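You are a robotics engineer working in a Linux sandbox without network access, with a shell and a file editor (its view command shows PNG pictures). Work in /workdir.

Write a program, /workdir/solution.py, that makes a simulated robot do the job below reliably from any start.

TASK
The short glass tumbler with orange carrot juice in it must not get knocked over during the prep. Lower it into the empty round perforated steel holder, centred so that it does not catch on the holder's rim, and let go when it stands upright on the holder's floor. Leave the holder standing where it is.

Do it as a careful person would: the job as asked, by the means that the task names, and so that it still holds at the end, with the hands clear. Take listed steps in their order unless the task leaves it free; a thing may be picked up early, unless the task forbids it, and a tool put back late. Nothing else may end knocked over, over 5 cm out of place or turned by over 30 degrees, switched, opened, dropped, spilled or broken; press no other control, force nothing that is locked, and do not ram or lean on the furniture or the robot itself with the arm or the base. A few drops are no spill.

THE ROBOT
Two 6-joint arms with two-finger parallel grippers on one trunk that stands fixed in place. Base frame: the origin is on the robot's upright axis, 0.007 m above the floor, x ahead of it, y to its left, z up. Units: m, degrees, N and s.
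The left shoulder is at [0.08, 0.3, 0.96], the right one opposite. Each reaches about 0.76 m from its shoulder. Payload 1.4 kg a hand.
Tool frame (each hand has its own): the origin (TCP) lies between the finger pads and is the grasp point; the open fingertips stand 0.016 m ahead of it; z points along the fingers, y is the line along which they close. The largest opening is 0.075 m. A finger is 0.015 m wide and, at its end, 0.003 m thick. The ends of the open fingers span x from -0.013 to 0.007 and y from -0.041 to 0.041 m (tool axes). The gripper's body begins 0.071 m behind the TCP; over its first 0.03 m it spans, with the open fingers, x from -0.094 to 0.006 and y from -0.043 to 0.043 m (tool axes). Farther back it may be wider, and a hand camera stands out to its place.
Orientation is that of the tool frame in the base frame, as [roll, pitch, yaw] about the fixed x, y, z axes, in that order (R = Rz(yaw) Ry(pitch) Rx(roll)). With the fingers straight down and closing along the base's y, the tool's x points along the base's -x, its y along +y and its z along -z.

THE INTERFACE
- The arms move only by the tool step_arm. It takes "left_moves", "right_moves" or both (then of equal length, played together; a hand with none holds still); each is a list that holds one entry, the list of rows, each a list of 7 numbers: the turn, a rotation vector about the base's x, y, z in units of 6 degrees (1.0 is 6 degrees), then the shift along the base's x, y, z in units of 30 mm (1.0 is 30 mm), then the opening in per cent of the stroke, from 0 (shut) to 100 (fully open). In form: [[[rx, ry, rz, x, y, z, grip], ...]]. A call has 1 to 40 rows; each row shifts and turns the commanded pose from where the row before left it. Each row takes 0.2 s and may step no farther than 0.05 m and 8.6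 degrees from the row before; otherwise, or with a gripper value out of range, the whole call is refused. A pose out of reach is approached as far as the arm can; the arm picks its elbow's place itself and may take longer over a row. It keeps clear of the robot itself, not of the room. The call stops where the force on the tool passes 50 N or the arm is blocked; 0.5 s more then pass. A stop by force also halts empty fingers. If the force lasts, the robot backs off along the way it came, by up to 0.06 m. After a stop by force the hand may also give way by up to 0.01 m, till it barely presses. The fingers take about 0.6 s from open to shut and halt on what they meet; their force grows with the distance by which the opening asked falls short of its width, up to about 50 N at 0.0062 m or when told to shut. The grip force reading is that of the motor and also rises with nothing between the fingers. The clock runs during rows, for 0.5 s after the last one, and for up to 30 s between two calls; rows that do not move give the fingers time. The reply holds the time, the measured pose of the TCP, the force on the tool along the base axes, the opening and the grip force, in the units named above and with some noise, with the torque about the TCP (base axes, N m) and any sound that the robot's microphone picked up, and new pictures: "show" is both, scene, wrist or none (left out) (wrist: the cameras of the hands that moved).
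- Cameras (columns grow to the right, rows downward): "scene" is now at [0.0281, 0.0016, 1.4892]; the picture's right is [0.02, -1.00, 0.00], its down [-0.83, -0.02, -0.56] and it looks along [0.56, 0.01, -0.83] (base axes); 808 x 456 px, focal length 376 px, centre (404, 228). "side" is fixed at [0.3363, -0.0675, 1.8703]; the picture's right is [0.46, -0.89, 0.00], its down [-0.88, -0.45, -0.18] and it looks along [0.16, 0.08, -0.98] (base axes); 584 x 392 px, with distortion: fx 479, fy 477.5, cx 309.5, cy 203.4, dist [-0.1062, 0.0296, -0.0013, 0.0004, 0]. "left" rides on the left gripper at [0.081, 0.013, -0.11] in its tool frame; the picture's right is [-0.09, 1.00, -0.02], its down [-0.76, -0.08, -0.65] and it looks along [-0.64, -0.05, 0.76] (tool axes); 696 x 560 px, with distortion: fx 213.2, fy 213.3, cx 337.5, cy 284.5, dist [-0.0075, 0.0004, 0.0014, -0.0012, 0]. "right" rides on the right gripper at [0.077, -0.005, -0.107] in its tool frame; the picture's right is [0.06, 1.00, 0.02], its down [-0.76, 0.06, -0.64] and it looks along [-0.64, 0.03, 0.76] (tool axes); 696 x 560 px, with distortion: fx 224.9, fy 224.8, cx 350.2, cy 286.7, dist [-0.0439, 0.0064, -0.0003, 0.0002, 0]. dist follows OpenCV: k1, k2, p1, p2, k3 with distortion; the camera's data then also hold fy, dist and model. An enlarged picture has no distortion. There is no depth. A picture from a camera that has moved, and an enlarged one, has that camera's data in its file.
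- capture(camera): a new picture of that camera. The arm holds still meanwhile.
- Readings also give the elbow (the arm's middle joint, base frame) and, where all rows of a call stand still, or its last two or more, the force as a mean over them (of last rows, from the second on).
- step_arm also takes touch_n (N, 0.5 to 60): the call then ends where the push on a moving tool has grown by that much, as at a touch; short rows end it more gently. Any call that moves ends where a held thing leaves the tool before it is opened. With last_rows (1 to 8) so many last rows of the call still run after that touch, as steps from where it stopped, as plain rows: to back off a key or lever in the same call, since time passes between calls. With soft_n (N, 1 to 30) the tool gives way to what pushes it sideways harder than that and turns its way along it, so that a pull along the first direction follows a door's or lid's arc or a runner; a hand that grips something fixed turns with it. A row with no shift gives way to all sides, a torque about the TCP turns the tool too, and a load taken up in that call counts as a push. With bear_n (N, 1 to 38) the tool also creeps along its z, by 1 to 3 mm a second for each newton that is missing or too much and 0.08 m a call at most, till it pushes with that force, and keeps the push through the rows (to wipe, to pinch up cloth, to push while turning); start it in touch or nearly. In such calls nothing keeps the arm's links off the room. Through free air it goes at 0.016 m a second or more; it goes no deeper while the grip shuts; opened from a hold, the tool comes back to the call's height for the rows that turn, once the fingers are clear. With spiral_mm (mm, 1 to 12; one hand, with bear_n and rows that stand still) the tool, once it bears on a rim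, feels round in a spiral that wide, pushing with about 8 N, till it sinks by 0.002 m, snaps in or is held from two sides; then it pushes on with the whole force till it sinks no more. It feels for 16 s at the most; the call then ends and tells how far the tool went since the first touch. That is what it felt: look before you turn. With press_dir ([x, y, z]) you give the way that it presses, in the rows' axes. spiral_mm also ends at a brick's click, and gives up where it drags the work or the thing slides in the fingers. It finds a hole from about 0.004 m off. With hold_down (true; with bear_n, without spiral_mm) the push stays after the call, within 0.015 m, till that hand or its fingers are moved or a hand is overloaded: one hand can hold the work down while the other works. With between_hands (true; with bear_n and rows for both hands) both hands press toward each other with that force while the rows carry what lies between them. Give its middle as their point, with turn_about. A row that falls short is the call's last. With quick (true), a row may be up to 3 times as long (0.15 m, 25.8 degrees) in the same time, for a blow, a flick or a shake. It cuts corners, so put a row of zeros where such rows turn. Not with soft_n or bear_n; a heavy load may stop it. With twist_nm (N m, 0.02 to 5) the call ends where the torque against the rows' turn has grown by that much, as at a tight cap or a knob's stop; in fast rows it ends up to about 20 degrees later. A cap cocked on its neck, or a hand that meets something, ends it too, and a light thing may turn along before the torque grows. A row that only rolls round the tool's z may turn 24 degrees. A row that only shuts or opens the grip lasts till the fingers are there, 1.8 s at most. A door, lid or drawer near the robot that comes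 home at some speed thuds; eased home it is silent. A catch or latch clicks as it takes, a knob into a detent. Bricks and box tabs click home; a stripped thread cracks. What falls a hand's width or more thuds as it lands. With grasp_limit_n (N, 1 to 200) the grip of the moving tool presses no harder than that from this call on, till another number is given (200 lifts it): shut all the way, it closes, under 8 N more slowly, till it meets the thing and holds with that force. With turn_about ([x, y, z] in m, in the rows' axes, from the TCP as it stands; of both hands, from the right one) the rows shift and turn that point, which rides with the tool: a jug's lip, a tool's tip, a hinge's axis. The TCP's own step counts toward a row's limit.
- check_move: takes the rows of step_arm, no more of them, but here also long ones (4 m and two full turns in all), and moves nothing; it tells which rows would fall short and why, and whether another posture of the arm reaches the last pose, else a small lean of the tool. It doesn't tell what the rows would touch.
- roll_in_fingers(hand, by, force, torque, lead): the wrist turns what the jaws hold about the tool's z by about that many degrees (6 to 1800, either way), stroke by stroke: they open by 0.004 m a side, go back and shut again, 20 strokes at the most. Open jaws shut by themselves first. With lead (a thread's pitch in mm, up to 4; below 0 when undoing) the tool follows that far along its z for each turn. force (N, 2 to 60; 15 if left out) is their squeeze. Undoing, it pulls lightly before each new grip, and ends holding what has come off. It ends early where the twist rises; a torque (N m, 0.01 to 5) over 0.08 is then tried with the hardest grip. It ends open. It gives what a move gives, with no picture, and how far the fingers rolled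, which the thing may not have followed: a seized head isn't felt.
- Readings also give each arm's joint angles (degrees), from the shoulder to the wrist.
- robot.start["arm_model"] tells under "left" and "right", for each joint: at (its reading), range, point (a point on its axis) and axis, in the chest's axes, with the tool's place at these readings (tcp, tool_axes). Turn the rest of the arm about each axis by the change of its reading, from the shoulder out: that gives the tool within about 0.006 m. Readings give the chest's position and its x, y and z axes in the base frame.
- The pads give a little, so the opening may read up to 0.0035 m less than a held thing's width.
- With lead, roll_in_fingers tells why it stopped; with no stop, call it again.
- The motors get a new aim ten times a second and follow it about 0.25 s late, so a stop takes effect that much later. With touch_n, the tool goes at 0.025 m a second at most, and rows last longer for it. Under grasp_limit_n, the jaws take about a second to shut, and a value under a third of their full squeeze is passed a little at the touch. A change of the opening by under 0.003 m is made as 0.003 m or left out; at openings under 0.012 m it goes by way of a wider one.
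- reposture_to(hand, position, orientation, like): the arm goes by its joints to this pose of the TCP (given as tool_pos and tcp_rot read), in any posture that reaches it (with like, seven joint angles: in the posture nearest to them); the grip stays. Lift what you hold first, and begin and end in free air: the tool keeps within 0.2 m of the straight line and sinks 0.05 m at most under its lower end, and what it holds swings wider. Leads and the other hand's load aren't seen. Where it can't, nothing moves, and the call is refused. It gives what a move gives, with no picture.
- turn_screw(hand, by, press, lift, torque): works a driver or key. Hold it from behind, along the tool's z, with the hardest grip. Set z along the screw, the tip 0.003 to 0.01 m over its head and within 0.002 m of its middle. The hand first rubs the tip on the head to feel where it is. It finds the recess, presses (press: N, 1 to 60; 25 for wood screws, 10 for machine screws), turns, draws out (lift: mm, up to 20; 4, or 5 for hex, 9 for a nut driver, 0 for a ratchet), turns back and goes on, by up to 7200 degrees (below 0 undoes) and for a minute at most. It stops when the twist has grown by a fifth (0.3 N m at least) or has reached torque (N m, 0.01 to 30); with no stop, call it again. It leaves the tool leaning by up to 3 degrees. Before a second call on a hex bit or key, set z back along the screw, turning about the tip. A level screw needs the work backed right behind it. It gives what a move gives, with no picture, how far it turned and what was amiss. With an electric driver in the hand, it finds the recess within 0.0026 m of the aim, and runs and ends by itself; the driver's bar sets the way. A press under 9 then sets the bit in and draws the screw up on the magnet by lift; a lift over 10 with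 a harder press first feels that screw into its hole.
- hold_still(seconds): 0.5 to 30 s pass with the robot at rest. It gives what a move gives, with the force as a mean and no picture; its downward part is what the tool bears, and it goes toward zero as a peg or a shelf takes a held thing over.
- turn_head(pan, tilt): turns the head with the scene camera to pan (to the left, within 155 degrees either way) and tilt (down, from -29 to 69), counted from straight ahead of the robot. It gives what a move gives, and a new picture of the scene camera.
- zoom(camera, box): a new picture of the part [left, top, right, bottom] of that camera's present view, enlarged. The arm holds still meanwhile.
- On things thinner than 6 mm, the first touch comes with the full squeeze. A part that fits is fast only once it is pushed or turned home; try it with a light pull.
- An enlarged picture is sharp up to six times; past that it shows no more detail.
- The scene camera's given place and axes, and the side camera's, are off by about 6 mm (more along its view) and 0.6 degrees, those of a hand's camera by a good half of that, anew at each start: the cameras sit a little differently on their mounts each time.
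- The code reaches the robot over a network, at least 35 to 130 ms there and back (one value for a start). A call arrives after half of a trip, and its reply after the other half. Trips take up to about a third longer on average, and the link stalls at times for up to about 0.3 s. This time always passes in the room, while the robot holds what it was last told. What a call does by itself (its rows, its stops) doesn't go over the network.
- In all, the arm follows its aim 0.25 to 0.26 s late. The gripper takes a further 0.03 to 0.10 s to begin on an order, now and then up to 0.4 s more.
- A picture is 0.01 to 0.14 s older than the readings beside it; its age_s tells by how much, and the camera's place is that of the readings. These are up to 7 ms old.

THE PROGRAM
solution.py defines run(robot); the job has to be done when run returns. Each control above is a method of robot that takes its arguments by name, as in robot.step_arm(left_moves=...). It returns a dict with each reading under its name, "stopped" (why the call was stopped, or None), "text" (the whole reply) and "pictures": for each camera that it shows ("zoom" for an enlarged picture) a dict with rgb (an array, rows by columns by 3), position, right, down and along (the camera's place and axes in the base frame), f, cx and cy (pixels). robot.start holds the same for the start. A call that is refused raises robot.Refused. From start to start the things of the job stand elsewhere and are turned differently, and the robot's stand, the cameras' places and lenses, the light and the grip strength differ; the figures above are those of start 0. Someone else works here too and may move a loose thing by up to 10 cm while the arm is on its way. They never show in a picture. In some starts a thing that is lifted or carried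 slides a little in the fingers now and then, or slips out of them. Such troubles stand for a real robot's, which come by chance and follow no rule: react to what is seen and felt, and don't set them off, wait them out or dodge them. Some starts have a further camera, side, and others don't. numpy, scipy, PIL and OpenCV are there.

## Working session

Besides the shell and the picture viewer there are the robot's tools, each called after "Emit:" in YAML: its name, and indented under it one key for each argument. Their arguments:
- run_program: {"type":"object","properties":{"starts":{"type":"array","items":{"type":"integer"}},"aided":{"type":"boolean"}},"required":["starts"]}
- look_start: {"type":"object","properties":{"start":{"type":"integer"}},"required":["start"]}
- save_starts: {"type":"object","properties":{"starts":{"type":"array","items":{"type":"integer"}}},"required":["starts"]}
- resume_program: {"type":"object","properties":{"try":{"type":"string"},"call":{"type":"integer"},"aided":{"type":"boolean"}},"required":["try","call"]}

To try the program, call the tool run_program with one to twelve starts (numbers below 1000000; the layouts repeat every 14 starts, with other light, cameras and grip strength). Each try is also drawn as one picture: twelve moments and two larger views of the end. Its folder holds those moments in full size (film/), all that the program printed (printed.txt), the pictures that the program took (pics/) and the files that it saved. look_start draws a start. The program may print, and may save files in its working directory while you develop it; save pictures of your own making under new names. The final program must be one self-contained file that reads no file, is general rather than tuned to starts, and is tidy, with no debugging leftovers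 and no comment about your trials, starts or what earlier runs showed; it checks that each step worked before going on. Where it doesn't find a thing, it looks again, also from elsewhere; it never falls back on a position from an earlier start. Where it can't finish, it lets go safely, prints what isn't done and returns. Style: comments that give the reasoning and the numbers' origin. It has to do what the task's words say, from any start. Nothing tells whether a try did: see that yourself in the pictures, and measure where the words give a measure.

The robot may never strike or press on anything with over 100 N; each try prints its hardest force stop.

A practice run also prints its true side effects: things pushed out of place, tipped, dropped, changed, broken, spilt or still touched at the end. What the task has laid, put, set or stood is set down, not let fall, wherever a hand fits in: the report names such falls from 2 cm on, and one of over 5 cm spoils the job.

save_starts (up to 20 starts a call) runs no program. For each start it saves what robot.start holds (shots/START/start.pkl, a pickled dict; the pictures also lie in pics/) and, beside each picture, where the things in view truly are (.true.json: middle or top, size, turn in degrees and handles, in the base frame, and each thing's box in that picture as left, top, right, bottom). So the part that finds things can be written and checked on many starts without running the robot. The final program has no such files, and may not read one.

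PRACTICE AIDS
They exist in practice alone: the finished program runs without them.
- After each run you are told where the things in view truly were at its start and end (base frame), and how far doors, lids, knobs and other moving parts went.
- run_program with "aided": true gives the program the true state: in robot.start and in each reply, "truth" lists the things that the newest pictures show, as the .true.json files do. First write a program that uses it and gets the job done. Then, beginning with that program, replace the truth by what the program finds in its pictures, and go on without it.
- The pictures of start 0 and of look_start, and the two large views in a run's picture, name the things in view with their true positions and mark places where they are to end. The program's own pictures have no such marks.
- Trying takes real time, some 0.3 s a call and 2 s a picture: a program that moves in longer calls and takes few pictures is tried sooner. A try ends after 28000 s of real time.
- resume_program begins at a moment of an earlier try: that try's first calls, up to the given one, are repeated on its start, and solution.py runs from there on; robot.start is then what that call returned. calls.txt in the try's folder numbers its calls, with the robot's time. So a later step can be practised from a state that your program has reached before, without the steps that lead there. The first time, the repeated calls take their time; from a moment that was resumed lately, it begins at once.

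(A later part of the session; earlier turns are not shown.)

```bash
cd /workdir && cat src/b_search.py
```

```text
# ---------------------------------------------------------------- searching the worktop

CELL = 0.003     # of maps over the part of the worktop that an arm can reach (m)
MAP = np.stack(np.meshgrid(np.arange(0.27, 0.86, CELL), np.arange(-0.6, 0.6, CELL), [0.0],
                           indexing="ij"), -1)[:, :, 0]


def ring_mean(values, inner, outer):
    n = int(outer / CELL)
    radius = np.hypot(*np.mgrid[-n:n + 1, -n:n + 1]) * CELL
    ring = ((radius >= inner) & (radius <= outer)).astype(np.float32)
    return cv2.filter2D(values, -1, ring / ring.sum())


def roundness(layers, radius):
    """For each cell, how well (up to 1) the layers' edges follow a circle round it."""
    slopes = [[ndi.gaussian_filter(layer, 0.8, order=order) for order in ((1, 0), (0, 1))]
              for layer in layers]
    total = 0
    for angle in np.arange(32) * np.pi / 16:
        c, s = np.cos(angle), np.sin(angle)
        radial = sum(abs(c * gx + s * gy) for gx, gy in slopes)
        along = sum(abs(c * gy - s * gx) for gx, gy in slopes)
        follows = ndi.maximum_filter((radial - along) / (radial + along + 0.05), 2)
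        total += ndi.shift(follows, -radius / CELL * np.array([c, s]), order=0) / 32
    return total


def peaks(score, height, count=5):
    top = np.argwhere((score == ndi.maximum_filter(score, 21)) & (score > 0))
    top = sorted(map(tuple, top), key=lambda cell: -score[cell])
    return [MAP[cell] + height * UP for cell in top[:count]]


def orangeness(colours):
    """High for orange, nought for red, yellow and grey."""
    return np.maximum(-np.diff(colours, axis=-1).max(-1), 0)


def glass_guesses(cam):
    """Places with a bright, warm disc (the juice's top, which may burn out to yellow) over an
    orange side, the best first.  The juice stands from 0.012 to 0.04 m above the worktop."""
    colours, inside = sample(cam, MAP + (WORKTOP + 0.04) * UP)
    warm = np.clip(3 * (colours[..., 0] - colours[..., 2]), 0, colours[..., 0]) / 200
    disc = ring_mean(warm, 0, 0.027) - ring_mean(warm, 0.04, 0.055)
    wall = MAP + 0.035 * unit(flat(cam["position"] - MAP)) + (WORKTOP + 0.026) * UP
    side = ring_mean(orangeness(sample(cam, wall)[0]), 0, 0.012) / 200
    score = roundness([warm], 0.032) + np.minimum(disc, 0.3) + np.minimum(side, 0.25)
    return peaks(score * inside, WORKTOP + GLASS_H)


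def holder_guesses(cam):
    """Places with a circle of the rim's size that is greyer inside than out, the best first."""
    colours, inside = sample(cam, MAP + (WORKTOP + HOLDER_H) * UP)
    log = np.log(colours + 12)
    tint = log.max(-1) - log.min(-1)
    grey = ring_mean(tint, 0.06, 0.07) - ring_mean(tint, 0, 0.048)
    score = roundness([log.mean(-1), 2 * tint], HOLDER_R) + np.clip(grey, 0, 0.2)
    return peaks(score * inside, WORKTOP + HOLDER_H)


def near_wall(cam, found, radius, depths):
    """The near third of a thing's wall, unrolled: a row for each depth, a column a degree."""
    rows = [arc(cam["position"], found.top, found.axis, radius, d, 60, 120)[0] for d in depths]
    return sample(cam, np.array(rows))[0]


def has_juice(cam, found):
    """Juice, seen through the lower half of the wall, is far redder than blue."""
    colours = near_wall(cam, found, 0.035, np.arange(0.03, 0.078, 0.002))
    return np.percentile(colours[..., 0] - colours[..., 2], 75) > 70


def is_perforated(cam, found):
    """The holes repeat every 15 degrees round the wall, which tells the holder from any cup."""
    wall = near_wall(cam, found, HOLDER_R, np.arange(0.015, 0.095, 0.001)).mean(-1)
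    wall -= ndi.uniform_filter1d(wall, 15, axis=1)
    return np.corrcoef(wall[:, 15:].ravel(), wall[:, :-15].ravel())[0, 1] > 0.4


def map_worktop(cam, glass, holder):
    """Where the glass could stand with bare worktop all round (as places of its rim), and where
    other things are.  Bare is what has the colour of the worktop between glass and holder."""
    def covered_by(top, radius):
        tube = Tube(top + 0.01 * UP, UP, radius + 0.015, 0.2)
        hidden = behind(cam["position"], ground.reshape(-1, 3), tube).reshape(MAP.shape[:2])
        return hidden | (np.linalg.norm(flat(MAP - top), axis=-1) < tube.radius)

    ground = MAP + (glass[2] - GLASS_H) * UP
    colours, inside = sample(cam, ground)
    log = np.log(cv2.GaussianBlur(colours, None, 0.006 / CELL) + 12)
    log -= np.median(log[np.linalg.norm(flat(MAP - (holder + glass) / 2), axis=-1) < 0.14], 0)
    bare = inside & (abs(log.mean(-1)) < 0.5) & (np.ptp(log, axis=-1) < 0.2)   # shadows pass
    bare |= covered_by(glass, GLASS_R)
    patches = ndi.label(ndi.binary_opening(bare, iterations=3))[0]
    largest = np.argwhere(patches == np.bincount(patches[patches > 0]).argmax())
    hull = cv2.convexHull(largest[:, ::-1].astype(np.int32))
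    worktop = cv2.fillConvexPoly(np.zeros(bare.shape, np.uint8), hull, 1) > 0
    worktop &= np.roll(worktop, int(0.02 / CELL), axis=0)   # its front face looks like 0.02 m more
    free = ndi.distance_transform_edt(worktop & bare) * CELL > GLASS_R + 0.02
    things = ndi.binary_opening(worktop & ~bare & ~covered_by(holder, HOLDER_R), iterations=5)
    return MAP[::4, ::4][free[::4, ::4]] + glass[2] * UP, MAP[::2, ::2][things[::2, ::2]]
```

```bash
cd /workdir && cat src/c_arm.py
```

```text
def zoom_on(robot, name, view, tubes, margin):
    """An enlarged picture of these tubes, by the camera whose present data are in view."""
    uv = np.vstack([project(view, arc(view["position"], t.top, t.axis, t.radius + margin, depth,
                                      180, 16)[0])
                    for t in tubes for depth in (-margin, t.length + margin)])
    size = np.array(view["rgb"].shape[1::-1])
    low = np.clip(uv.min(0), 0, size - 60)
    high = np.clip(uv.max(0), low + 60, size)
    return robot.zoom(camera=name, box=[int(v) for v in (*low, *high)])["pictures"]["zoom"]


def glass_tube(top, axis=UP):
    return Tube(top, axis, GLASS_R + 0.002, GLASS_H)


def holder_tube(top):
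    return Tube(top + 0.002 * UP, UP, HOLDER_R + 0.001, HOLDER_H + 0.002)


# ---------------------------------------------------------------- the arms

# Friction leaves each joint, from the shoulder out, this far short of its command.
LAG = np.radians([0.16, 0.56, 0.24, 0.22, 0.22, 0.24])
# A load of 1, which is a heavy glass, bends each joint by this much for each metre of lever.
GIVE = np.radians([0.0, 5.5, 4.5, 42.0, 38.0, 38.0])
FREE, CARRY, FINE = 0.18, 0.08, 0.03   # top speeds (m/s): empty, with the juice, near a rim


def hand_rot(tilt):
    """Fingers closing along y, leaning from straight down toward +x by tilt degrees."""
    return Rot.from_euler("y", 180 - tilt, degrees=True).as_matrix()


class Arm:
    """One arm: its kinematics, a servo for its soft joints, and where its hand truly is.

    The true pose, in the scene camera's frame, is the reading plus `shift`, turned by `skew`.
    Both are kept by a Kalman filter (`doubt` is its covariance) that the cameras feed.
    """

    def __init__(self, robot, name):
        self.robot, self.name = robot, name
        self.outward = 1 if name == "left" else -1
        start = robot.start
        model, chest = start["arm_model"][name], np.array(start["chest position"])
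        self.used = np.linalg.norm(model["axis"], axis=1) > 0.5
        self.zero = np.radians(model["at"])[self.used]
        self.axes = unit(np.array(model["axis"])[self.used])
        self.pivots = np.array(model["point"])[self.used] + chest
        self.tool = chest + model["tcp"], Rot.from_matrix(np.array(model["tool_axes"]).T).as_matrix()
        self.base = flat(self.pivots[0])
        pos, rot, _, pivots = self.forward(np.radians([0, 0, 90, 0, 90, 0]))
        self.wrist = rot.T @ (pivots[3] - pos)   # the first wrist joint, in the tool frame

        self.read(start)
        self.sent, self.grip = (self.pos, self.rot), 100.0
        self.lead = self.bias = self.empty_bias = np.zeros(6)
        self.shift, self.skew = np.zeros(3), np.eye(3)
        self.doubt = np.zeros((5, 5))
        self.add_doubt(0.02, 4)
        self.held = None   # the glass's rim centre and axis in the tool frame
        self.load = 0.0    # the weight that the commands allow for
        self.lens = self.to_tool(start["pictures"][name])
        self.mount = None  # how far the hand camera sits from its given place

    # -- kinematics

    def forward(self, q):
        rot, shift, axes, pivots = np.eye(3), np.zeros(3), [], []
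        for axis, pivot, angle in zip(self.axes, self.pivots, q - self.zero):
            axes.append(rot @ axis)
            pivots.append(rot @ pivot + shift)
            rot = rot @ turn(axis * angle)
            shift = pivots[-1] - rot @ pivot
        return rot @ self.tool[0] + shift, rot @ self.tool[1], np.array(axes), np.array(pivots)

    def inverse(self, pos, rot, q):
        for _ in range(60):
            p, r, axes, pivots = self.forward(q)
            miss = np.r_[pos - p, Rot.from_matrix(rot @ r.T).as_rotvec()]
            if np.linalg.norm(miss) < 1e-5:
                return q
            step = np.linalg.lstsq(np.c_[np.cross(axes, p - pivots), axes].T, miss, rcond=None)[0]
            q = q + step * min(1, 0.15 / abs(step).max())
        raise Trouble(f"the {self.name} arm does not reach")

    def reaches(self, pos, rot):
        """Whether a pose in the arm's own plane leaves elbow and wrist room for corrections."""
        wrist = pos - self.shift + self.skew.T @ rot @ self.wrist
        out = np.linalg.norm(flat(wrist) - self.base) - np.linalg.norm(flat(self.pivots[1]) - self.base)
        up = wrist[2] - self.pivots[1, 2]
        upper, fore = np.linalg.norm(np.diff(self.pivots[1:4], axis=0), axis=1)
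        span = np.hypot(out, up)
        if span > upper + fore - 0.005:   # the elbow stays bent by 16 degrees
            return False
        slope = np.arctan2(up, out) - np.arccos((span ** 2 + fore ** 2 - upper ** 2) / (2 * span * fore))
        return np.degrees(slope - np.arcsin((self.skew.T @ rot)[2, 2])) < 96   # its stop is at 102

    def pose_for(self, anchor, place, upright):
        """The pose that brings a point of the tool to a place, and how far (degrees) it leans.

        upright is the wanted orientation for a place straight ahead.  It is swung into the arm's
        plane and, as the arm is short for this worktop, leant outward as far as reach demands.
        """
        way = flat(place) - self.base
        heading = np.arctan2(way[1], way[0]) - np.arcsin((upright @ anchor)[1] / np.linalg.norm(way))
        for lean in np.arange(0, 75, 0.5):
            rot = Rot.from_euler("yz", [-np.radians(lean), heading]).as_matrix() @ upright
            if self.reaches(place - rot @ anchor, rot):
                break
        return place - rot @ anchor, rot, lean

    def least_tilt(self, place):
        return 15 + self.pose_for(TIP, place, hand_rot(15))[2]

    # -- moving

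    def read(self, reply):
        self.pos = np.array(reply[self.name + "_tool_pos"])
        self.rot = Rot.from_euler("xyz", reply[self.name + "_tcp_rot"], degrees=True).as_matrix()
        self.q = self.inverse(self.pos, self.rot,
                              np.radians(reply[self.name + "_joint angles"])[self.used])
        self.opening = reply[self.name + "_grip_width"]

    def pose(self):
        return self.pos + self.shift, self.skew @ self.rot

    def point(self, anchor):
        pos, rot = self.pose()
        return pos + rot @ anchor

    def send(self, poses):
        rows, (pos, rot) = [], self.sent
        for p, r in poses:
            spin = np.degrees(Rot.from_matrix(r @ rot.T).as_rotvec())
            rows.append([*map(float, spin / 6), *map(float, (p - pos) / 0.03), self.grip])
            pos, rot = p, r
        try:
            reply = self.robot.step_arm(**{self.name + "_moves": [rows]})
        except self.robot.Refused as refusal:
            raise Trouble(f"a move was refused: {refusal}") from refusal
        self.sent = pos, rot
        self.read(reply)
        if reply["stopped"] or "out of reach" in reply["text"]:
            self.sent, self.lead = (self.pos, self.rot), np.zeros(6)
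            raise Trouble(reply["stopped"] or f"the {self.name} arm fell short")
        if self.held and self.opening < 0.001:
            raise Trouble("the glass has left the fingers")

    def set_opening(self, width):
        self.grip = float(width / 0.075 * 100)
        self.send([self.sent] * 3)

    def pinches(self):
        return 0.0015 < self.opening < 0.01   # flat pads on the curved wall read 0.003 to 0.007

    def sag(self, q):
        """How far the joints give way to a load of 1 in the glass's middle."""
        if not self.held:
            return np.zeros(6)
        pos, rot, axes, pivots = self.forward(q)
        middle = pos + rot @ (self.held[0] - 0.06 * self.held[1])
        return GIVE * (axes * np.cross(middle - pivots, UP)).sum(1)

    def move(self, pos, rot, speed, touching=False):
        """Go to a true pose, easing in and out so that the juice does not slosh.

        The way is straight in the joints, so that friction acts on each in one known sense and
        can be added to its command.  What is still missed in free air goes into the next command.
        """
        begin, goal = self.q, self.inverse(pos - self.shift, self.skew.T @ rot, self.q)
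        sense = np.clip((goal - begin) / 0.002, -1, 1)
        distance = np.linalg.norm(pos - self.pose()[0])
        angle = max(Rot.from_matrix(rot @ self.pose()[1].T).magnitude(), abs(goal - begin).max() / 2)
        length = max(distance, 0.4 * angle)   # which keeps a row under its 0.05 m and 8.6 degrees
        count = int(np.clip(np.ceil(length * np.pi / 2 / (0.2 * speed)), 4, 40))
        poses = []
        for row in range(1, count + 1):
            q = begin + (goal - begin) * (1 - np.cos(np.pi * row / count)) / 2
            lead = self.bias + LAG * sense + self.load * self.sag(q)
            poses.append(self.forward(q + self.lead + (lead - self.lead) * min(1, row / 3))[:2])
        self.lead = lead
        self.add_doubt(0.0005 + 0.1 * distance, 0.2 + 10 * distance)
        self.send(poses)
        if not touching:
            self.bias = np.clip(self.bias + 0.7 * (goal - self.q), -0.06, 0.06)

    def bring(self, anchor, place, upright, speed, within=0.02):
        """Bring a point of the tool to a place, by stretches short enough to be straight."""
        origin = self.point(anchor)
        stretches = int(np.ceil(np.linalg.norm(place - origin) / (0.07 if self.held else 0.2)))
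        for k in range(1, stretches):
            self.move(*self.pose_for(anchor, origin + (place - origin) * k / stretches, upright)[:2], speed)
        for _ in range(3):
            self.move(*self.pose_for(anchor, place, upright)[:2], speed)
            miss = np.linalg.norm(self.point(anchor) - place)
            if miss < within:
                return
        if miss > within + 0.008:
            raise Trouble(f"the {self.name} hand is held up {miss * 1000:.0f} mm short")

    def lift(self, height, load):
        """Lift the standing glass by a height, and weigh it by how far the hand stays under that."""
        pos, rot, _ = self.pose_for(self.held[0], self.glass().top + height * UP, self.upright())
        self.load, self.empty_bias = load, self.bias
        for _ in range(8):
            self.move(pos, rot, FINE, touching=True)
            short = pos[2] - self.pose()[0][2]
            self.load += 0.9 * short / (self.forward(self.q + self.sag(self.q))[0][2] - self.pos[2])
            if abs(short) < 0.3 * height:
                return self.load
        raise Trouble("the glass does not come off the worktop")

    def unload(self):
        if self.load:
            self.load, self.bias = 0.0, self.empty_bias

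    def rest(self):
        """Stand still till a dropped glass has stopped rocking, and feel whether it is still held."""
        with suppress(Trouble):
            self.send([self.sent] * 6)
        if not self.pinches():
            self.unload()
            self.held, self.lead = None, self.inverse(*self.sent, self.q) - self.q

    def upright(self):
        """The hand's orientation, facing straight ahead, in which a held glass is upright."""
        return righting(hand_rot(40) @ self.held[1] if self.held else UP) @ hand_rot(40)

    def draw_in(self, heading):
        """Draw the hand in, clear of the worktop, and swing it to a heading (rad) there."""
        pos, rot = self.pose()
        if pos[2] < WORKTOP + 0.07:   # it hangs before the worktop's edge: straight up first
            self.move(np.array([pos[0] - 0.02, pos[1], WORKTOP + 0.1]), rot, FREE)
        way = pos - self.base
        for angle in (np.arctan2(way[1], way[0]), heading):
            place = self.base + [0.28 * np.cos(angle), 0.28 * np.sin(angle), WORKTOP + 0.235]
            pos, rot, _ = self.pose_for(TIP, place, self.upright())
            if np.linalg.norm(pos - self.pose()[0]) > 0.03:
                self.move(pos, rot, CARRY if self.held else FREE)

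    def park(self):
        self.draw_in(self.outward * np.radians(30))

    # -- seeing

    def to_tool(self, cam):
        moved = {key: self.rot.T @ cam[key] for key in ("right", "down", "along")}
        return {**cam, **moved, "position": self.rot.T @ (cam["position"] - self.pos)}

    def from_tool(self, cam):
        moved = {key: self.pose()[1] @ cam[key] for key in ("right", "down", "along")}
        return {**cam, **moved, "position": self.point(cam["position"] + self.mount)}

    def calibrate(self):
        """The camera's given place is up to 0.01 m off: set it by the fingers that it shows."""
        cam = self.lens
        for heading in (0.0, -0.5, None):
            found = fit(cam, lambda eye, tcp, _: finger_outline(eye, tcp, np.eye(3), self.opening),
                        np.zeros(3), UP, 0.016, tilt=0)
            if found.score > GOOD:
                self.mount = -found.top
                return
            if heading is not None:   # try before another background
                self.draw_in(self.outward * heading)
                cam = self.to_tool(self.robot.capture(camera=self.name)["pictures"][self.name])
        self.mount = np.zeros(3)

    def look(self, tubes, margin):
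        cam = zoom_on(self.robot, self.name, self.from_tool(self.lens), tubes, margin)
        return self.from_tool(self.to_tool(cam))

    def body(self):
        """The gripper's body, as something that hides things from the scene camera."""
        return Tube(self.point(np.array([-0.044, 0, -0.05])), self.pose()[1][:, 2], 0.055, 0.2)

    def glass(self):
        return glass_tube(self.point(self.held[0]), self.pose()[1] @ self.held[1])

    def add_doubt(self, metres, degrees):
        self.doubt += np.diag([metres ** 2] * 3 + [np.radians(degrees) ** 2] * 2)

    def update(self, rows, gaps, noise):
        """Kalman update by measured gaps, each of which is its row times the pose's error."""
        self.doubt = np.linalg.inv(np.linalg.inv(self.doubt) + rows.T @ rows / noise ** 2)
        change = self.doubt @ rows.T @ gaps / noise ** 2
        self.shift, self.skew = self.shift + change[:3], turn([*change[3:], 0]) @ self.skew

    def correct(self, found, believed, actual):
        """Something that moves with the hand is not as believed but as actual.

        Only shifts across the edges that were seen count, so a far or partial view corrects only
        what it can tell.  An outline's edges err together, like ten independent ones of 0.7 mm.
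        """
        spin = np.cross(believed.axis, actual.axis)
        gaps = actual.top - believed.top + np.cross(spin, found.points - found.top)
        rows = np.c_[found.normals, np.cross(found.points - self.pose()[0], found.normals)[:, :2]]
        self.update(rows, (gaps * found.normals).sum(1), 0.0007 * np.sqrt(len(rows) / found.seen / 10))

    def sight_held(self, cam, screens=()):
        """Measure how the glass lies in the fingers, for it turns as they shut and may slide
        later.  The juice in it is a spirit level for the hand, good to 0.7 degrees."""
        believed = self.glass()
        found = fit(cam, glass_outline, believed.top, believed.axis, 0.012, 0.08, screens, 0.05)
        if found.score > GOOD and found.seen > 0.85:
            pos, rot = self.pose()
            self.held = rot.T @ (found.top - pos), rot.T @ found.axis
            self.update(np.eye(5)[3:], np.cross(found.up, UP)[:2], np.radians(0.7))
```

```bash
cd /workdir && cat src/d_job.py
```

```text
# ---------------------------------------------------------------- the job

SUNK = HOLDER_H - FLOOR - GLASS_H   # the glass's rim ends this far under the holder's
OVER = 0.025       # the glass's underside passes this far over the holder's rim
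APPROACH = 0.03    # opening with which the fingers go down over the wall

Kind = namedtuple("Kind", "name guesses tube outline genuine")
GLASS = Kind("glass", glass_guesses, glass_tube, glass_outline, has_juice)
HOLDER = Kind("holder", holder_guesses, holder_tube, holder_outline, is_perforated)


def pinch_anchor(side, tilt, into_holder):
    """Where the glass's rim centre is to lie in the tool frame; side 1 is its left wall.

    The pinch is as deep as leaves only the fingers' slim last 0.039 m inside the holder, but no
    shallower than 0.012 m.  The part of the pads that is under the rim is centred on the wall's
    side point, or their shutting would drag the glass there.
    """
    cos, tan = np.cos(np.radians(tilt)), np.tan(np.radians(tilt))
    depth = np.clip(0.039 * cos - SUNK * into_holder, 0.012, 0.022)
    past = (depth * tan - FINGER_WIDE[0] * cos) / 2
    return TIP + hand_rot(tilt).T @ [-past, -side * GLASS_R, depth]


class Job:
    def __init__(self, robot):
        self.robot = robot
        self.arms = [Arm(robot, name) for name in ("left", "right")]
        self.view = None     # the scene camera's last whole picture
        self.holder = None   # rim centres, as last seen
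        self.glass = None
        self.spots = None    # other places where the glass could stand
        self.things = None   # points of the worktop that other things cover
        self.weight = 0.3    # as a load of the arms; guessed low, so that the first lift is gentle

    # -- finding the things

    def scene(self, tubes, margin):
        return zoom_on(self.robot, "scene", self.view, tubes, margin)

    def park(self):
        for arm in self.arms:
            arm.park()

    def views(self):
        """Whole pictures from one place after another, each with the means to look closer."""
        for pan, tilt in ((0, 48), (10, 56), (-10, 56), (0, 48)):
            self.view = self.robot.turn_head(pan=pan, tilt=tilt)["pictures"]["scene"]
            yield self.view, self.scene
            self.park()
        for arm in self.arms:
            if not any(other.held for other in self.arms):
                arm.draw_in(-arm.outward * np.radians(30))
                cam = self.robot.capture(camera=arm.name)["pictures"][arm.name]
                yield arm.from_tool(arm.to_tool(cam)), arm.look
                arm.park()

    def find(self, kind, last_seen=None, screens=()):
        for view, closer in self.views():
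            for guess in ([] if last_seen is None else [last_seen]) + kind.guesses(view):
                cam = closer([kind.tube(guess)], 0.02)
                found = fit(cam, kind.outline, guess, UP, 0.03, 0.03, screens)
                if found.score > GOOD and kind.genuine(cam, found):
                    return found.top
        raise Trouble(f"the {kind.name} is not seen standing anywhere")

    def survey(self):
        """Find everything afresh, with the hands clear.  True if the glass stands in the holder."""
        self.park()
        self.holder = self.find(HOLDER, self.holder)
        known = holder_tube(self.holder)
        inside = fit(self.scene([known], 0.01), glass_outline, self.holder - SUNK * UP, UP, 0.014,
                     0.02, [known])
        done = inside.score > GOOD + 0.1   # stricter, as the holder's own rim is near
        if not done:
            self.glass = self.find(GLASS, screens=[known])
            level = (self.glass[2] - GLASS_H + self.holder[2] - HOLDER_H) / 2   # one worktop for both
            self.glass = at_height(self.view["position"], self.glass, level + GLASS_H)
            self.holder = at_height(self.view["position"], self.holder, level + HOLDER_H)
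            self.spots, self.things = map_worktop(self.view, self.glass, self.holder)
        self.park()
        return done

    def follow(self, cam, outline, top, window, screens):
        """Where the head now sees a standing thing, or None.  Its height cannot have changed."""
        found = fit(cam, outline, top, UP, window, 0.01, screens)
        return at_height(cam["position"], found.top, top[2]) if found.score > GOOD else None

    def check_unmoved(self, arm):
        """Someone may move a thing while the arm is on its way.  The arm can hide its old place
        from the head, so only a sight of it at a new place counts."""
        self.view = self.robot.capture(camera="scene")["pictures"]["scene"]
        things = [(HOLDER, self.holder)] + ([] if arm.held else [(GLASS, self.glass)])
        for kind, place in things:
            for guess in [g for g in kind.guesses(self.view) if apart(g, place) < 0.13][:1]:
                screens = [arm.body()] + ([holder_tube(self.holder)] if kind is GLASS else [])
                now = self.follow(self.scene([kind.tube(guess)], 0.02), kind.outline,
                                  at_height(self.view["position"], guess, place[2]), 0.02, screens)
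                if now is not None and apart(now, place) > 0.012:
                    raise Trouble(f"the {kind.name} has been moved")

    # -- planning

    def grasp_tilt(self, arm, glass, goal):
        """The hand's tilt for taking the glass to a goal.  The less, the more room the outer
        finger has in the holder, but the glass must be upright at both ends of its way, and up
        to 38 degrees are worth keeping it upright over the holder's rim as well."""
        ends = max(arm.least_tilt(place - 0.012 * UP) for place in (glass, goal))
        return max(30, ends + 3, min(arm.least_tilt(goal + 0.11 * UP), 38))

    def free_side(self, arm, goal):
        """Pinch the wall away from the head's line of sight, unless that brings the outer finger
        or the hand's camera, which hangs low behind the fingers, near the holder or another thing."""
        def beside(place, across, back):
            ahead = unit(flat(place) - arm.base)
            return flat(place) + across * np.cross(UP, ahead) - back * ahead

        def room(side):
            finger = beside(self.glass, side * (GLASS_R + 0.03), 0.015)
            cameras = [beside(place, side * GLASS_R, 0.135) for place in (self.glass, goal)]
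            gaps = [apart(cameras[0], self.holder) - HOLDER_R - 0.01]
            gaps += [apart(camera, self.things).min(initial=1) - 0.06 for camera in cameras]
            return min(0.02, apart(finger, self.holder) - HOLDER_R, *gaps)

        return max((arm.outward, -arm.outward), key=room)

    def plan(self):
        """Which arm takes the glass next, and to which spot (None: into the holder).

        Where no arm reaches both things with a tilt that fits well into the holder, the glass is
        first stood on a spot from which one does.  Costs are in degrees of awkward tilt: over 42
        in the holder and over 50 on the worktop; a further grasp counts as 7.
        """
        goal = self.holder - SUNK * UP
        direct = [self.grasp_tilt(arm, self.glass, goal) for arm in self.arms]
        spots = self.spots[apart(self.spots, goal) > 0.13]
        if len(spots):
            fetch, insert = [], []
            for arm in self.arms:
                radii = np.linspace(0.3, 0.75, 16)
                tilts = [arm.least_tilt(arm.base + [r, 0, spots[0, 2] - 0.012]) + 3 for r in radii]
                there = np.interp(apart(spots, arm.base), radii, tilts)
                fetch.append(np.maximum(there, self.grasp_tilt(arm, self.glass, self.glass)))
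                insert.append(np.maximum(there, self.grasp_tilt(arm, goal, goal)))
            cost = (7 + np.maximum(np.min(insert, 0) - 42, 0) + np.maximum(np.min(fetch, 0) - 50, 0)
                    + 10 * apart(spots, self.glass))
            best = (cost + 0.3 * np.min(insert, 0)).argmin()
            if cost[best] < min(direct) - 42:
                return self.arms[np.argmin(fetch, 0)[best]], spots[best]
        if min(direct) > 68:
            raise Trouble("no arm reaches both the glass and the holder")
        return self.arms[np.argmin(direct)], None

    # -- taking the glass

    def sight_glass(self, arm, window):
        """Correct the hand's pose by the standing glass, which also tells which way is up."""
        known = glass_tube(self.glass)
        found = fit(arm.look([known], window + 0.005), glass_outline, self.glass, UP, window,
                    2.5 * window, [holder_tube(self.holder)])
        if found.score < GOOD:
            raise Trouble("the glass is no longer where it was seen")
        pos, rot = arm.pose()
        arm.correct(found, found, known)
        self.glass = arm.point(rot.T @ (found.top - pos))

    def take(self, arm, goal):
        side = self.free_side(arm, goal)
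        ahead = unit(flat(self.glass) - arm.base)
        arm.grip = APPROACH / 0.075 * 100
        arm.draw_in(np.arctan2(ahead[1], ahead[0]))
        # The first look is from far enough for the 0.03 m by which head and hand may disagree.
        arm.bring(pinch_anchor(side, 30, False), self.glass + 0.09 * (UP - ahead), hand_rot(30), FREE)
        self.check_unmoved(arm)
        arm.add_doubt(0.01, 1)
        self.sight_glass(arm, 0.04)
        tilt = self.grasp_tilt(arm, self.glass, goal)
        anchor = pinch_anchor(side, tilt, apart(goal, self.holder) < HOLDER_R)
        upright = hand_rot(tilt)
        for height, speed, window in ((0.045, CARRY, 0.016), (0.025, FINE, 0.008)):
            arm.bring(anchor, self.glass + height * UP, upright, speed, 0.004)
            self.sight_glass(arm, window)
        for _ in range(3):
            arm.bring(anchor, self.glass, upright, FINE, 0.002)
            self.sight_glass(arm, 0.006)
            if np.linalg.norm(arm.point(anchor) - self.glass) < 0.003:
                break
        arm.set_opening(0)
        if not arm.pinches():
            arm.set_opening(APPROACH)
            raise Trouble("the fingers did not shut on the wall")
        arm.held = anchor, upright.T @ UP
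        arm.add_doubt(0.003, 2)
        self.weight = arm.lift(0.025, self.weight)
        arm.sight_held(arm.look([arm.glass()], 0.015))
        if (arm.held[0] - TIP) @ arm.held[1] < 0.008:
            raise Trouble("the glass hangs by too little of its wall")

    # -- putting it down

    def carry(self, arm, place, speed, within=0.006, above_foot=0.0):
        """Bring the middle of the glass's underside, or a point above it, to a place."""
        top, axis = arm.held
        arm.bring(top - (GLASS_H - above_foot) * axis, place, arm.upright(), speed, within)

    def carry_over(self, arm, place):
        """Straight up, then across: low if the way leads past the holder, else over its rim."""
        foot = arm.point(arm.held[0] - GLASS_H * arm.held[1])
        way = foot + np.linspace(0, 1, 20)[:, None] * (place - foot)
        past = apart(way, self.holder).min() > HOLDER_R + GLASS_R + 0.03
        height = (self.holder[2] + OVER - past * (HOLDER_H - 0.005)) * UP
        self.carry(arm, flat(foot) + height, FINE)
        self.carry(arm, flat(place) + height, CARRY)

    def sight_both(self, arm, window):
        """Correct the holder's place and the hand's pose by both cameras; each tells best what
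        lies across its view.  False if the holder is not where it was."""
        cam = self.scene([arm.glass(), holder_tube(self.holder)], 0.015)
        now = self.follow(cam, holder_outline, self.holder, window, [arm.glass(), arm.body()])
        by_head = now is not None
        self.holder = now if by_head else self.holder
        known = holder_tube(self.holder)

        near = arm.look([arm.glass(), known._replace(length=0.06)], 0.01)
        arm.sight_held(near, [known])
        believed = arm.glass()
        glass = fit(cam, glass_outline, believed.top, believed.axis, window, 2.5 * window,
                    [known, arm.body()], 0.01)
        holder = fit(near, holder_outline, self.holder, UP, window, 2.5 * window,
                     [believed, Tube(self.holder, UP, HOLDER_R - 0.004, HOLDER_H)])
        before = arm.pose()
        if by_head and glass.score > GOOD:
            arm.correct(glass, believed, glass)
        if holder.score > GOOD:
            spin = arm.pose()[1] @ before[1].T
            seen = glass_tube(arm.pose()[0] + spin @ (holder.top - before[0]), spin @ holder.axis)
            arm.correct(holder, seen, glass_tube(self.holder))
        return holder.score > GOOD or by_head and (glass.score > GOOD or glass.seen < 0.3)

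    def finger_room(self, arm):
        """How far off the holder's middle the glass must stand for the outer finger to open.

        The finger's widest point inside is the corner of its back at the level of the holder's rim.
        """
        top, axis = arm.held
        along = ((top - TIP) @ axis + SUNK) / -axis[2]
        thick = arm.opening / 2 + np.interp(along, FINGER_ALONG, FINGER_THICK)
        corner = flat(arm.point(TIP + [0, -np.sign(top[1]) * thick, -along]) - arm.point(top))
        reach = np.linalg.norm(corner) + 0.002
        # Leave it 0.003 m to the inside of the wall (0.052 m), or share what room there is.
        return -unit(corner) * np.clip(reach + 0.003 - 0.052, 0, (reach - 0.04) / 2)

    def lower_into_holder(self, arm):
        self.carry_over(arm, self.holder)
        for _ in range(6):
            if not self.sight_both(arm, 0.02):
                self.holder = self.find(HOLDER, self.holder)
                if arm.pose_for(arm.held[0], self.holder - SUNK * UP, arm.upright())[2] > 4:
                    raise Trouble("the glass would not be upright where the holder now is")
                self.carry_over(arm, self.holder)
                continue
            glass = arm.glass()
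            if apart(glass.top - GLASS_H * glass.axis, self.holder) < 0.004:
                break
            self.carry(arm, self.holder + 0.015 * UP, FINE, 0.003)
        else:
            raise Trouble("the glass does not come to the holder's middle")
        # It goes in centred, and makes room for the finger only as that comes down to the rim.
        for inside in (-0.006, 0.025, 0.05, 0.072, 0.088, HOLDER_H - FLOOR - 0.004):
            place = self.holder + self.finger_room(arm) * np.clip((inside - 0.025) / 0.05, 0, 1)
            self.carry(arm, place, FINE, 0.003, above_foot=inside)
            if not self.sight_both(arm, 0.008):
                raise Trouble("the holder is no longer where it was seen")
        self.stand(arm, self.holder + self.finger_room(arm) - SUNK * UP)
        self.let_go(arm, 0.013)

    def stand_on_worktop(self, arm, spot):
        self.carry_over(arm, spot)
        self.carry(arm, spot + (0.015 - GLASS_H) * UP, CARRY)
        arm.sight_held(arm.look([arm.glass()], 0.015))
        believed = arm.glass()
        found = fit(self.scene([believed], 0.02), glass_outline, believed.top, believed.axis, 0.016,
                    0.05, [holder_tube(self.holder), arm.body()], 0.01)
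        if found.score > GOOD:
            arm.correct(found, believed, found)
        self.carry(arm, spot + (0.006 - GLASS_H) * UP, FINE)
        self.stand(arm, spot)
        self.let_go(arm, 0.02)

    def stand(self, arm, place):
        """Hand the glass's weight over to what is under it, until the hand sinks no further."""
        pos, rot, _ = arm.pose_for(arm.held[0], place - 0.002 * UP, arm.upright())
        arm.move(pos, rot, FINE, touching=True)
        arm.unload()
        arm.move(pos, rot, FINE, touching=True)
        for _ in range(6):
            height = arm.pose()[0][2]
            arm.move(flat(pos) + (height - 0.004) * UP, rot, FINE, touching=True)
            if arm.pose()[0][2] > height - 0.0015:
                return
        raise Trouble("the glass finds nothing to stand on")

    def let_go(self, arm, width):
        """Ease off, open with most of the travel on the inside of the glass, and go straight up."""
        pos, rot = arm.pose()
        inward = np.sign(arm.held[0][1]) * rot[:, 1]
        upright = arm.upright()
        arm.move(pos, rot, FINE, touching=True)
        arm.grip = width / 0.075 * 100
        arm.move(pos + 0.002 * inward, rot, FINE, touching=True)
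        if arm.opening < width - 0.004:
            raise Trouble("the fingers did not open")
        arm.held = None
        tip = arm.point(TIP)
        for height in (0.025, 0.07):
            arm.bring(TIP, tip + height * UP, upright, FINE)

    # -- the whole

    def back_off(self, arm):
        """After a trouble: stand the glass down if it is still held, and get the hand clear."""
        spots = np.vstack([self.glass, self.spots])
        blocked = apart(spots, self.holder) < HOLDER_R + GLASS_R + 0.012
        spot = spots[np.argmin(apart(spots, self.glass) + blocked)]
        for last in (False, False, False, True):
            arm.rest()
            try:
                if arm.held and last:   # straight down, onto whatever is under it
                    self.stand(arm, flat(arm.glass().top) + spot[2] * UP)
                    self.let_go(arm, 0.013)
                elif arm.held:
                    self.stand_on_worktop(arm, spot)
                elif arm.point(TIP)[2] < self.holder[2] + 0.04:
                    tilt = np.degrees(np.arccos(-arm.pose()[1][2, 2]))
                    above = flat(arm.point(TIP)) + (self.holder[2] + 0.05) * UP
                    arm.bring(TIP, above, hand_rot(tilt), FINE)
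                return
            except Trouble as trouble:
                print("Getting clear failed:", trouble)
        raise Trouble(f"the {arm.name} hand cannot get clear")

    def do(self):
        """Look, take the one next step and look again, until the glass is seen in the holder."""
        for arm in self.arms:
            arm.calibrate()
        for _ in range(10):
            if self.survey():
                return
            arm, spot = self.plan()
            try:
                if spot is None:
                    self.take(arm, self.holder - SUNK * UP)
                    self.lower_into_holder(arm)
                else:
                    self.take(arm, spot)
                    self.check_unmoved(arm)
                    self.stand_on_worktop(arm, spot)
            except Trouble as trouble:
                print("Starting over:", trouble)
                self.back_off(arm)
        if not self.survey():
            raise Trouble("too many attempts failed")


def run(robot):
    try:
        Job(robot).do()
        print("Done: the glass stands in the holder.")
    except (Trouble, robot.Refused) as trouble:
        print("Not done: the glass is not in the holder, because", trouble)
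```

```bash
cd /workdir && ls runs | tail -12; cat runs/027_start53/printed.txt; tail -40 runs/027_start53/calls.txt | cut -c1-220; tail -50 runs/027_start53/log.txt | cut -c1-220; awk 'length>100 {print FILENAME": "FNR": "length}' src/*.py
```

```text
025_start41
025_start42
025_start44
026_start44
027_start43
027_start45
027_start46
027_start47
027_start49
027_start50
027_start53
027_start55
('late', (0.07, 0.0))
Starting over: stopped in row 13 (left hand): the held thing left the tool; the commanded pose is now the measured one
Not done: the glass is not in the holder, because the glass is not seen standing anywhere
 | T g-h [112. -65. -15.] tilt 87 g [0.564, 0.079, 0.95] h [0.452, 0.144]
37 60.4 s turn_head
38 60.6 s zoom
39 60.9 s zoom
40 61.2 s zoom
41 61.5 s zoom
42 61.8 s zoom
43 63.2 s turn_head
44 63.4 s zoom
45 63.7 s zoom
46 64.0 s zoom
47 64.3 s zoom
48 64.7 s zoom
49 66.2 s turn_head
50 66.4 s zoom
51 66.7 s zoom
52 67.0 s zoom
53 67.3 s zoom
54 67.7 s zoom
55 69.1 s turn_head
56 69.3 s zoom
57 69.6 s zoom
58 69.9 s zoom
59 70.2 s zoom
60 70.5 s zoom
61 75.2 s step_arm
62 75.2 s capture
63 75.5 s zoom
64 75.8 s zoom
65 76.0 s zoom
66 76.3 s zoom
67 76.7 s zoom
68 81.3 s step_arm
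69 85.7 s step_arm
70 85.8 s capture
71 86.0 s zoom
72 86.3 s zoom
73 86.6 s zoom
74 86.9 s zoom
75 87.2 s zoom
76 91.8 s step_arm
mv l - [ 483  -64 1008] tilt 41 miss [-0.6  0.1  0.2] w 30.1 t 34
  f011_sight_glass_glass W sc 0.79 seen 1.00 d [-0.6 -0.   0.4] da [-0.   0.3] 
## sight_glass shift [-10.8   0.    2.8] skew [-2.1  1.5]   | T g-h [  16. -244.   -7.] tilt 0 g [0.468, -0.1, 0.958] h [0.452, 0.144]
mv l T0.30 [ 482  -64 1033] tilt 41 miss [-3.1  3.2 -8.8] w 4.8 t 39
mv l T0.46 [ 482  -64 1033] tilt 41 miss [-2.2  1.7 -1.3] w 4.8 t 40
  f012_sight_held_glass W sc 0.78 seen 1.00 d [ 0.6  3.4 -0.2] da [-0.1  0.1] up [-0.2  0.2]
## take shift [-10.8   0.    2.8] skew [-1.9  1.7] depth 18.3 lat -35.5 est g-h [  12.9 -235.9   16.3] tilt 0.6   | T g-h [  15. -236.   15.] tilt 1 g [0.467, -0.092, 0.98] h [0.452, 0.144]
mv l L0.48 [ 474  -57 1084] tilt 45 miss [-0.4  2.1 -3.6] w 4.5 t 44
mv l L0.48 [ 467  -50 1137] tilt 52 miss [ 2.9 -5.5 26.9] w 0.0 t 48
## back_off shift [-10.8   0.    2.8] skew [-1.9  1.7]   | T g-h [112. -65. -15.] tilt 87 g [0.564, 0.079, 0.95] h [0.452, 0.144]
mv l - [ 267  120 1161] tilt 40 miss [-1.8 -2.2  0.6] w 0.0 t 52
mv l - [ 298  437 1161] tilt 40 miss [-3.   0.4  1.1] w 0.0 t 57
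  f013_find_holder S sc 0.18 seen 1.00 d [-3.9 15.7 -6.7] da [0.3 0.2] 
  f014_find_holder S sc 0.73 seen 1.00 d [-8.8 -5.1  8.2] da [ 0.  -0.2] 
  find_ perforated 0.90
  f015_survey_glass S sc 0.25 seen 0.40 d [-6.   0.7 -7.7] da [ 0.1 -0.3] 
  f016_find_glass S sc 0.20 seen 0.93 d [ 8.3  5.2 30.4] da [1.2 0.7] 
  f017_find_glass S sc 0.15 seen 1.00 d [-27.1  19.1  15.1] da [ 1.8 -0.1] 
  f018_find_glass S sc 0.15 seen 1.00 d [0.9 7.2 5.5] da [-0.9  0.2] 
  f019_find_glass S sc 0.11 seen 1.00 d [18.7 -6.  15. ] da [0.9 0.2] 
  f020_find_glass S sc 0.17 seen 1.00 d [38.4  8.  -4.2] da [-1.4 -0.4] 
  f021_find_glass S sc 0.21 seen 0.97 d [11.3 -2.1 24.6] da [-1.3 -0.1] 
  f022_find_glass S sc 0.12 seen 1.00 d [-25.4  11.5  22.1] da [ 0.8 -0.8] 
  f023_find_glass S sc 0.15 seen 1.00 d [6.  5.6 1. ] da [-0.3  0.2] 
  f024_find_glass S sc 0.21 seen 1.00 d [ 2.  20.9 -6.3] da [0.2 2.1] 
  f025_find_glass S sc 0.09 seen 1.00 d [13.2  0.6 21.6] da [0.6 0.6] 
  f026_find_glass S sc 0.19 seen 0.88 d [13.3  6.8 30.6] da [ 0.8 -0.6] 
  f027_find_glass S sc 0.12 seen 1.00 d [13.6 -8.3 -8.2] da [-0.6  0.1] 
  f028_find_glass S sc 0.18 seen 1.00 d [ 4.2  6.8 13.5] da [-0.2  1.5] 
  f029_find_glass S sc 0.15 seen 0.98 d [26.1  3.3 16.4] da [-1.1  0.4] 
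  f030_find_glass S sc 0.21 seen 0.82 d [  2.4 -18.4  15.6] da [0.  0.7] 
  f031_find_glass S sc 0.20 seen 0.93 d [ 8.7  5.4 30. ] da [1.1 1.4] 
  f032_find_glass S sc 0.15 seen 1.00 d [-21.6  19.8  12.2] da [ 0.7 -0.2] 
  f033_find_glass S sc 0.18 seen 1.00 d [15.5 35.3 -1.6] da [-1.9  1.2] 
  f034_find_glass S sc 0.14 seen 1.00 d [ 0.7 -7.4 15.8] da [ 1.2 -0.6] 
  f035_find_glass S sc 0.16 seen 1.00 d [-1.1  2.   7.7] da [-0.4 -0.2] 
mv l - [ 298  163 1161] tilt 40 miss [ 2.4 -0.2 -4.5] w 0.0 t 75
  f036_find_glass W sc 0.24 seen 0.76 d [-9.4 -5.8 31.8] da [-0.6 -0.7] 
  f037_find_glass W sc 0.14 seen 0.84 d [ 33.8  -0.5 -14. ] da [-0.2 -0.9] 
  f038_find_glass W sc 0.19 seen 1.00 d [  3.  -17.   -1.5] da [0.4 0.8] 
  f039_find_glass W sc 0.31 seen 1.00 d [ 46.  -34.5 -41. ] da [-0.   0.5] 
  f040_find_glass W sc 0.19 seen 1.00 d [ 8.5 -5.  13.9] da [-1.2 -0.4] 
mv l - [ 298  437 1161] tilt 40 miss [-1.6 -2.9  1.9] w 0.0 t 81
mv r - [ 298 -163 1161] tilt 40 miss [-2.6  0.8  2. ] w 74.9 t 86
  f041_find_glass W sc 0.28 seen 1.00 d [ 56.6  19.3 -42.5] da [-1.3 -1.3] 
  f042_find_glass W sc 0.31 seen 0.66 d [ -0.7 -27.   16.2] da [-0.1  0.9] 
  f043_find_glass W sc 0.20 seen 1.00 d [ -3.2 -22.6   1.5] da [ 0.2 -0.3] 
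  f044_find_glass W sc 0.20 seen 0.80 d [-14.4   3.7   7.2] da [-0.   1.3] 
  f045_find_glass W sc 0.21 seen 1.00 d [13.7  8.3 -7.9] da [0.2 1.3] 
mv r - [ 298 -437 1161] tilt 40 miss [ 1.5 -1.7 -2.1] w 74.9 t 92
src/c_arm.py: 52: 101
src/c_arm.py: 92: 104
src/c_arm.py: 98: 105
src/c_arm.py: 108: 101
src/c_arm.py: 176: 101
src/c_arm.py: 195: 108
src/c_arm.py: 205: 101
src/c_arm.py: 221: 102
src/c_arm.py: 300: 103
src/d_job.py: 79: 102
src/d_job.py: 115: 102
src/d_job.py: 175: 102
```

```bash
cd /workdir && cat dev/log.py; cat dev/ed.py; cat dev/sum.sh; ls runs/027_start53
```

```text
# ================= development logging (not part of the final program)
import pickle,sys
np.set_printoptions(suppress=True,precision=1,linewidth=220)
_L=open('log.txt','w');_T={};_N=[0];_MV=[]
def _p(*a): print(*a,file=_L,flush=True)
def _tr():
    g,h=_T.get('tumbler'),_T.get('steel cutlery holder')
    if not g or not h: return ''
    return ' | T g-h %s tilt %s g %s h %s'%((np.array(g['centre'])-h['centre'])*1e3,g['tilt'],g['centre'],h['centre'][:2])
class _Rob:
    def __init__(s,r): s._r=r;s.start=r.start;s.Refused=r.Refused
    def __getattr__(s,n):
        def f(**k):
            r=getattr(s._r,n)(**k);_T.update({t['name']:t for t in r.get('truth',[])});_T['r']={k:v for k,v in r.items() if k not in('pictures','truth')};return r
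        return f
_fit=fit
def fit(cam,outline,top,axis,window,tilt,screens=(),slope=0.):
    f=_fit(cam,outline,top,axis,window,tilt,screens,slope);_N[0]+=1;nm=outline.__name__[:6].strip('_<');tag='f%03d_%s_%s'%(_N[0],sys._getframe(1).f_code.co_name,nm)
    im=cam['rgb'][:,:,::-1].copy()
    for u,v in project(cam,f.points): cv2.circle(im,(int(u*16),int(v*16)),20,(255,0,255),-1,cv2.LINE_AA,4)
    cv2.imwrite(tag+'.jpg',im)
    pickle.dump(dict(cam={**cam,'rgb':cv2.imencode('.png',cam['rgb'])[1]},top=top,axis=axis,window=window,tilt=tilt,screens=[tuple(s) for s in screens],fit=(f.top,f.axis,f.score,f.seen,f.up),truth={k:_T.get(k) for k in('tumbler','steel cutlery holder')}),open(tag+'.pkl','wb'))
    _p(' ',tag,'S' if cam['position'][2]>1.35 else 'W','sc %.2f seen %.2f'%(f.score,f.seen),'d',(f.top-top)*1e3,'da',np.degrees(f.axis-axis)[:2],'up %s'%np.degrees(f.up)[:2] if slope else '');return f
_cc=np.corrcoef
def _c2(*a): r=_cc(*a);_p('  find_ perforated %.2f'%r[0,1]);return r
np.corrcoef=_c2
_move=Arm.move
def _mv(s,pos,rot,speed,touching=False):
    q0=s.q;b0=s.bias;goal=s.inverse(pos-s.shift,s.skew.T@rot,s.q)
    try: _move(s,pos,rot,speed,touching)
    finally:
        _MV.append(dict(arm=s.name,q0=q0,goal=goal,q=s.q,lead=s.lead,loaded=bool(s.load),touch=touching,tau=s.sag(s.q)/np.maximum(GIVE,1e-9),held=s.held));pickle.dump(_MV,open('moves.pkl','wb'))
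        _p('mv',s.name[0],'LT'[touching]+'%.2f'%s.load if s.load or touching else '-',np.round(pos*1e3).astype(int),'tilt %.0f'%np.degrees(np.arccos(-rot[2,2])),'miss',(s.pose()[0]-pos)*1e3,'w %.1f'%(s.opening*1e3),'t %.0f'%_T['r']['t'])
Arm.move=_mv
def _wrap(n):
    o=getattr(Job,n)
    def f(s,*a,**k):
        r=o(s,*a,**k);x=''
        if a and isinstance(a[0],Arm):
            m=a[0];x='shift %s skew %s'%(m.shift*1e3,np.degrees(Rot.from_matrix(m.skew).as_rotvec())[:2])
            if m.held:
                g=m.glass();x+=' depth %.1f lat %.1f est g-h %s tilt %.1f'%((m.held[0]-TIP)@m.held[1]*1e3,m.held[0][1]*1e3,(g.top-0.045*g.axis-s.holder+0.052*UP)*1e3,np.degrees(np.arccos(g.axis[2])))
        if n=='plan': x='%s %s glass %s holder %s'%(r[0].name,r[1] if r[1] is None else r[1]*1e3,s.glass*1e3,s.holder*1e3)
        _p('##',n,x,r if isinstance(r,(bool,np.bool_)) else '',_tr());return r
    setattr(Job,n,f)
for _n in('plan','sight_glass','take','sight_both','stand','let_go','survey','back_off'): _wrap(_n)
_run=run
def run(robot): _run(_Rob(robot));print(_tr())
def ed(f,*pairs):
    s=open(f).read()
    for a,b in zip(pairs[::2],pairs[1::2]):
        assert s.count(a)==1,(s.count(a),a)
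        s=s.replace(a,b)
    open(f,'w').write(s)
for d in "$@"; do echo "== $d"; grep -E '^## (plan|take|sight_both|stand|let_go|back_off)|survey_|find_' $d/log.txt | sed -E 's/shift \[[^]]*\] skew \[[^]]*\]//; s/ g \[[^]]*\]//; s/ da \[.*//; s/ +/ /g' | cut -c1-170; done
calls.txt
f001_calibrate_lambd.jpg
f001_calibrate_lambd.pkl
f002_calibrate_lambd.jpg
f002_calibrate_lambd.pkl
f003_find_holder.jpg
f003_find_holder.pkl
f004_survey_glass.jpg
f004_survey_glass.pkl
f005_find_glass.jpg
f005_find_glass.pkl
f006_follow_holder.jpg
f006_follow_holder.pkl
f007_follow_glass.jpg
f007_follow_glass.pkl
f008_sight_glass_glass.jpg
f008_sight_glass_glass.pkl
f009_sight_glass_glass.jpg
f009_sight_glass_glass.pkl
f010_sight_glass_glass.jpg
f010_sight_glass_glass.pkl
f011_sight_glass_glass.jpg
f011_sight_glass_glass.pkl
f012_sight_held_glass.jpg
f012_sight_held_glass.pkl
f013_find_holder.jpg
f013_find_holder.pkl
f014_find_holder.jpg
f014_find_holder.pkl
f015_survey_glass.jpg
f015_survey_glass.pkl
f016_find_glass.jpg
f016_find_glass.pkl
f017_find_glass.jpg
f017_find_glass.pkl
f018_find_glass.jpg
f018_find_glass.pkl
f019_find_glass.jpg
f019_find_glass.pkl
f020_find_glass.jpg
f020_find_glass.pkl
f021_find_glass.jpg
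f021_find_glass.pkl
f022_find_glass.jpg
f022_find_glass.pkl
f023_find_glass.jpg
f023_find_glass.pkl
f024_find_glass.jpg
f024_find_glass.pkl
f025_find_glass.jpg
f025_find_glass.pkl
f026_find_glass.jpg
f026_find_glass.pkl
f027_find_glass.jpg
f027_find_glass.pkl
f028_find_glass.jpg
f028_find_glass.pkl
f029_find_glass.jpg
f029_find_glass.pkl
f030_find_glass.jpg
f030_find_glass.pkl
f031_find_glass.jpg
f031_find_glass.pkl
f032_find_glass.jpg
f032_find_glass.pkl
f033_find_glass.jpg
f033_find_glass.pkl
f034_find_glass.jpg
f034_find_glass.pkl
f035_find_glass.jpg
f035_find_glass.pkl
f036_find_glass.jpg
f036_find_glass.pkl
f037_find_glass.jpg
f037_find_glass.pkl
f038_find_glass.jpg
f038_find_glass.pkl
f039_find_glass.jpg
f039_find_glass.pkl
f040_find_glass.jpg
f040_find_glass.pkl
f041_find_glass.jpg
f041_find_glass.pkl
f042_find_glass.jpg
f042_find_glass.pkl
f043_find_glass.jpg
f043_find_glass.pkl
f044_find_glass.jpg
f044_find_glass.pkl
f045_find_glass.jpg
f045_find_glass.pkl
film
film.png
log.txt
moves.pkl
pics
printed.txt
solution.py
```

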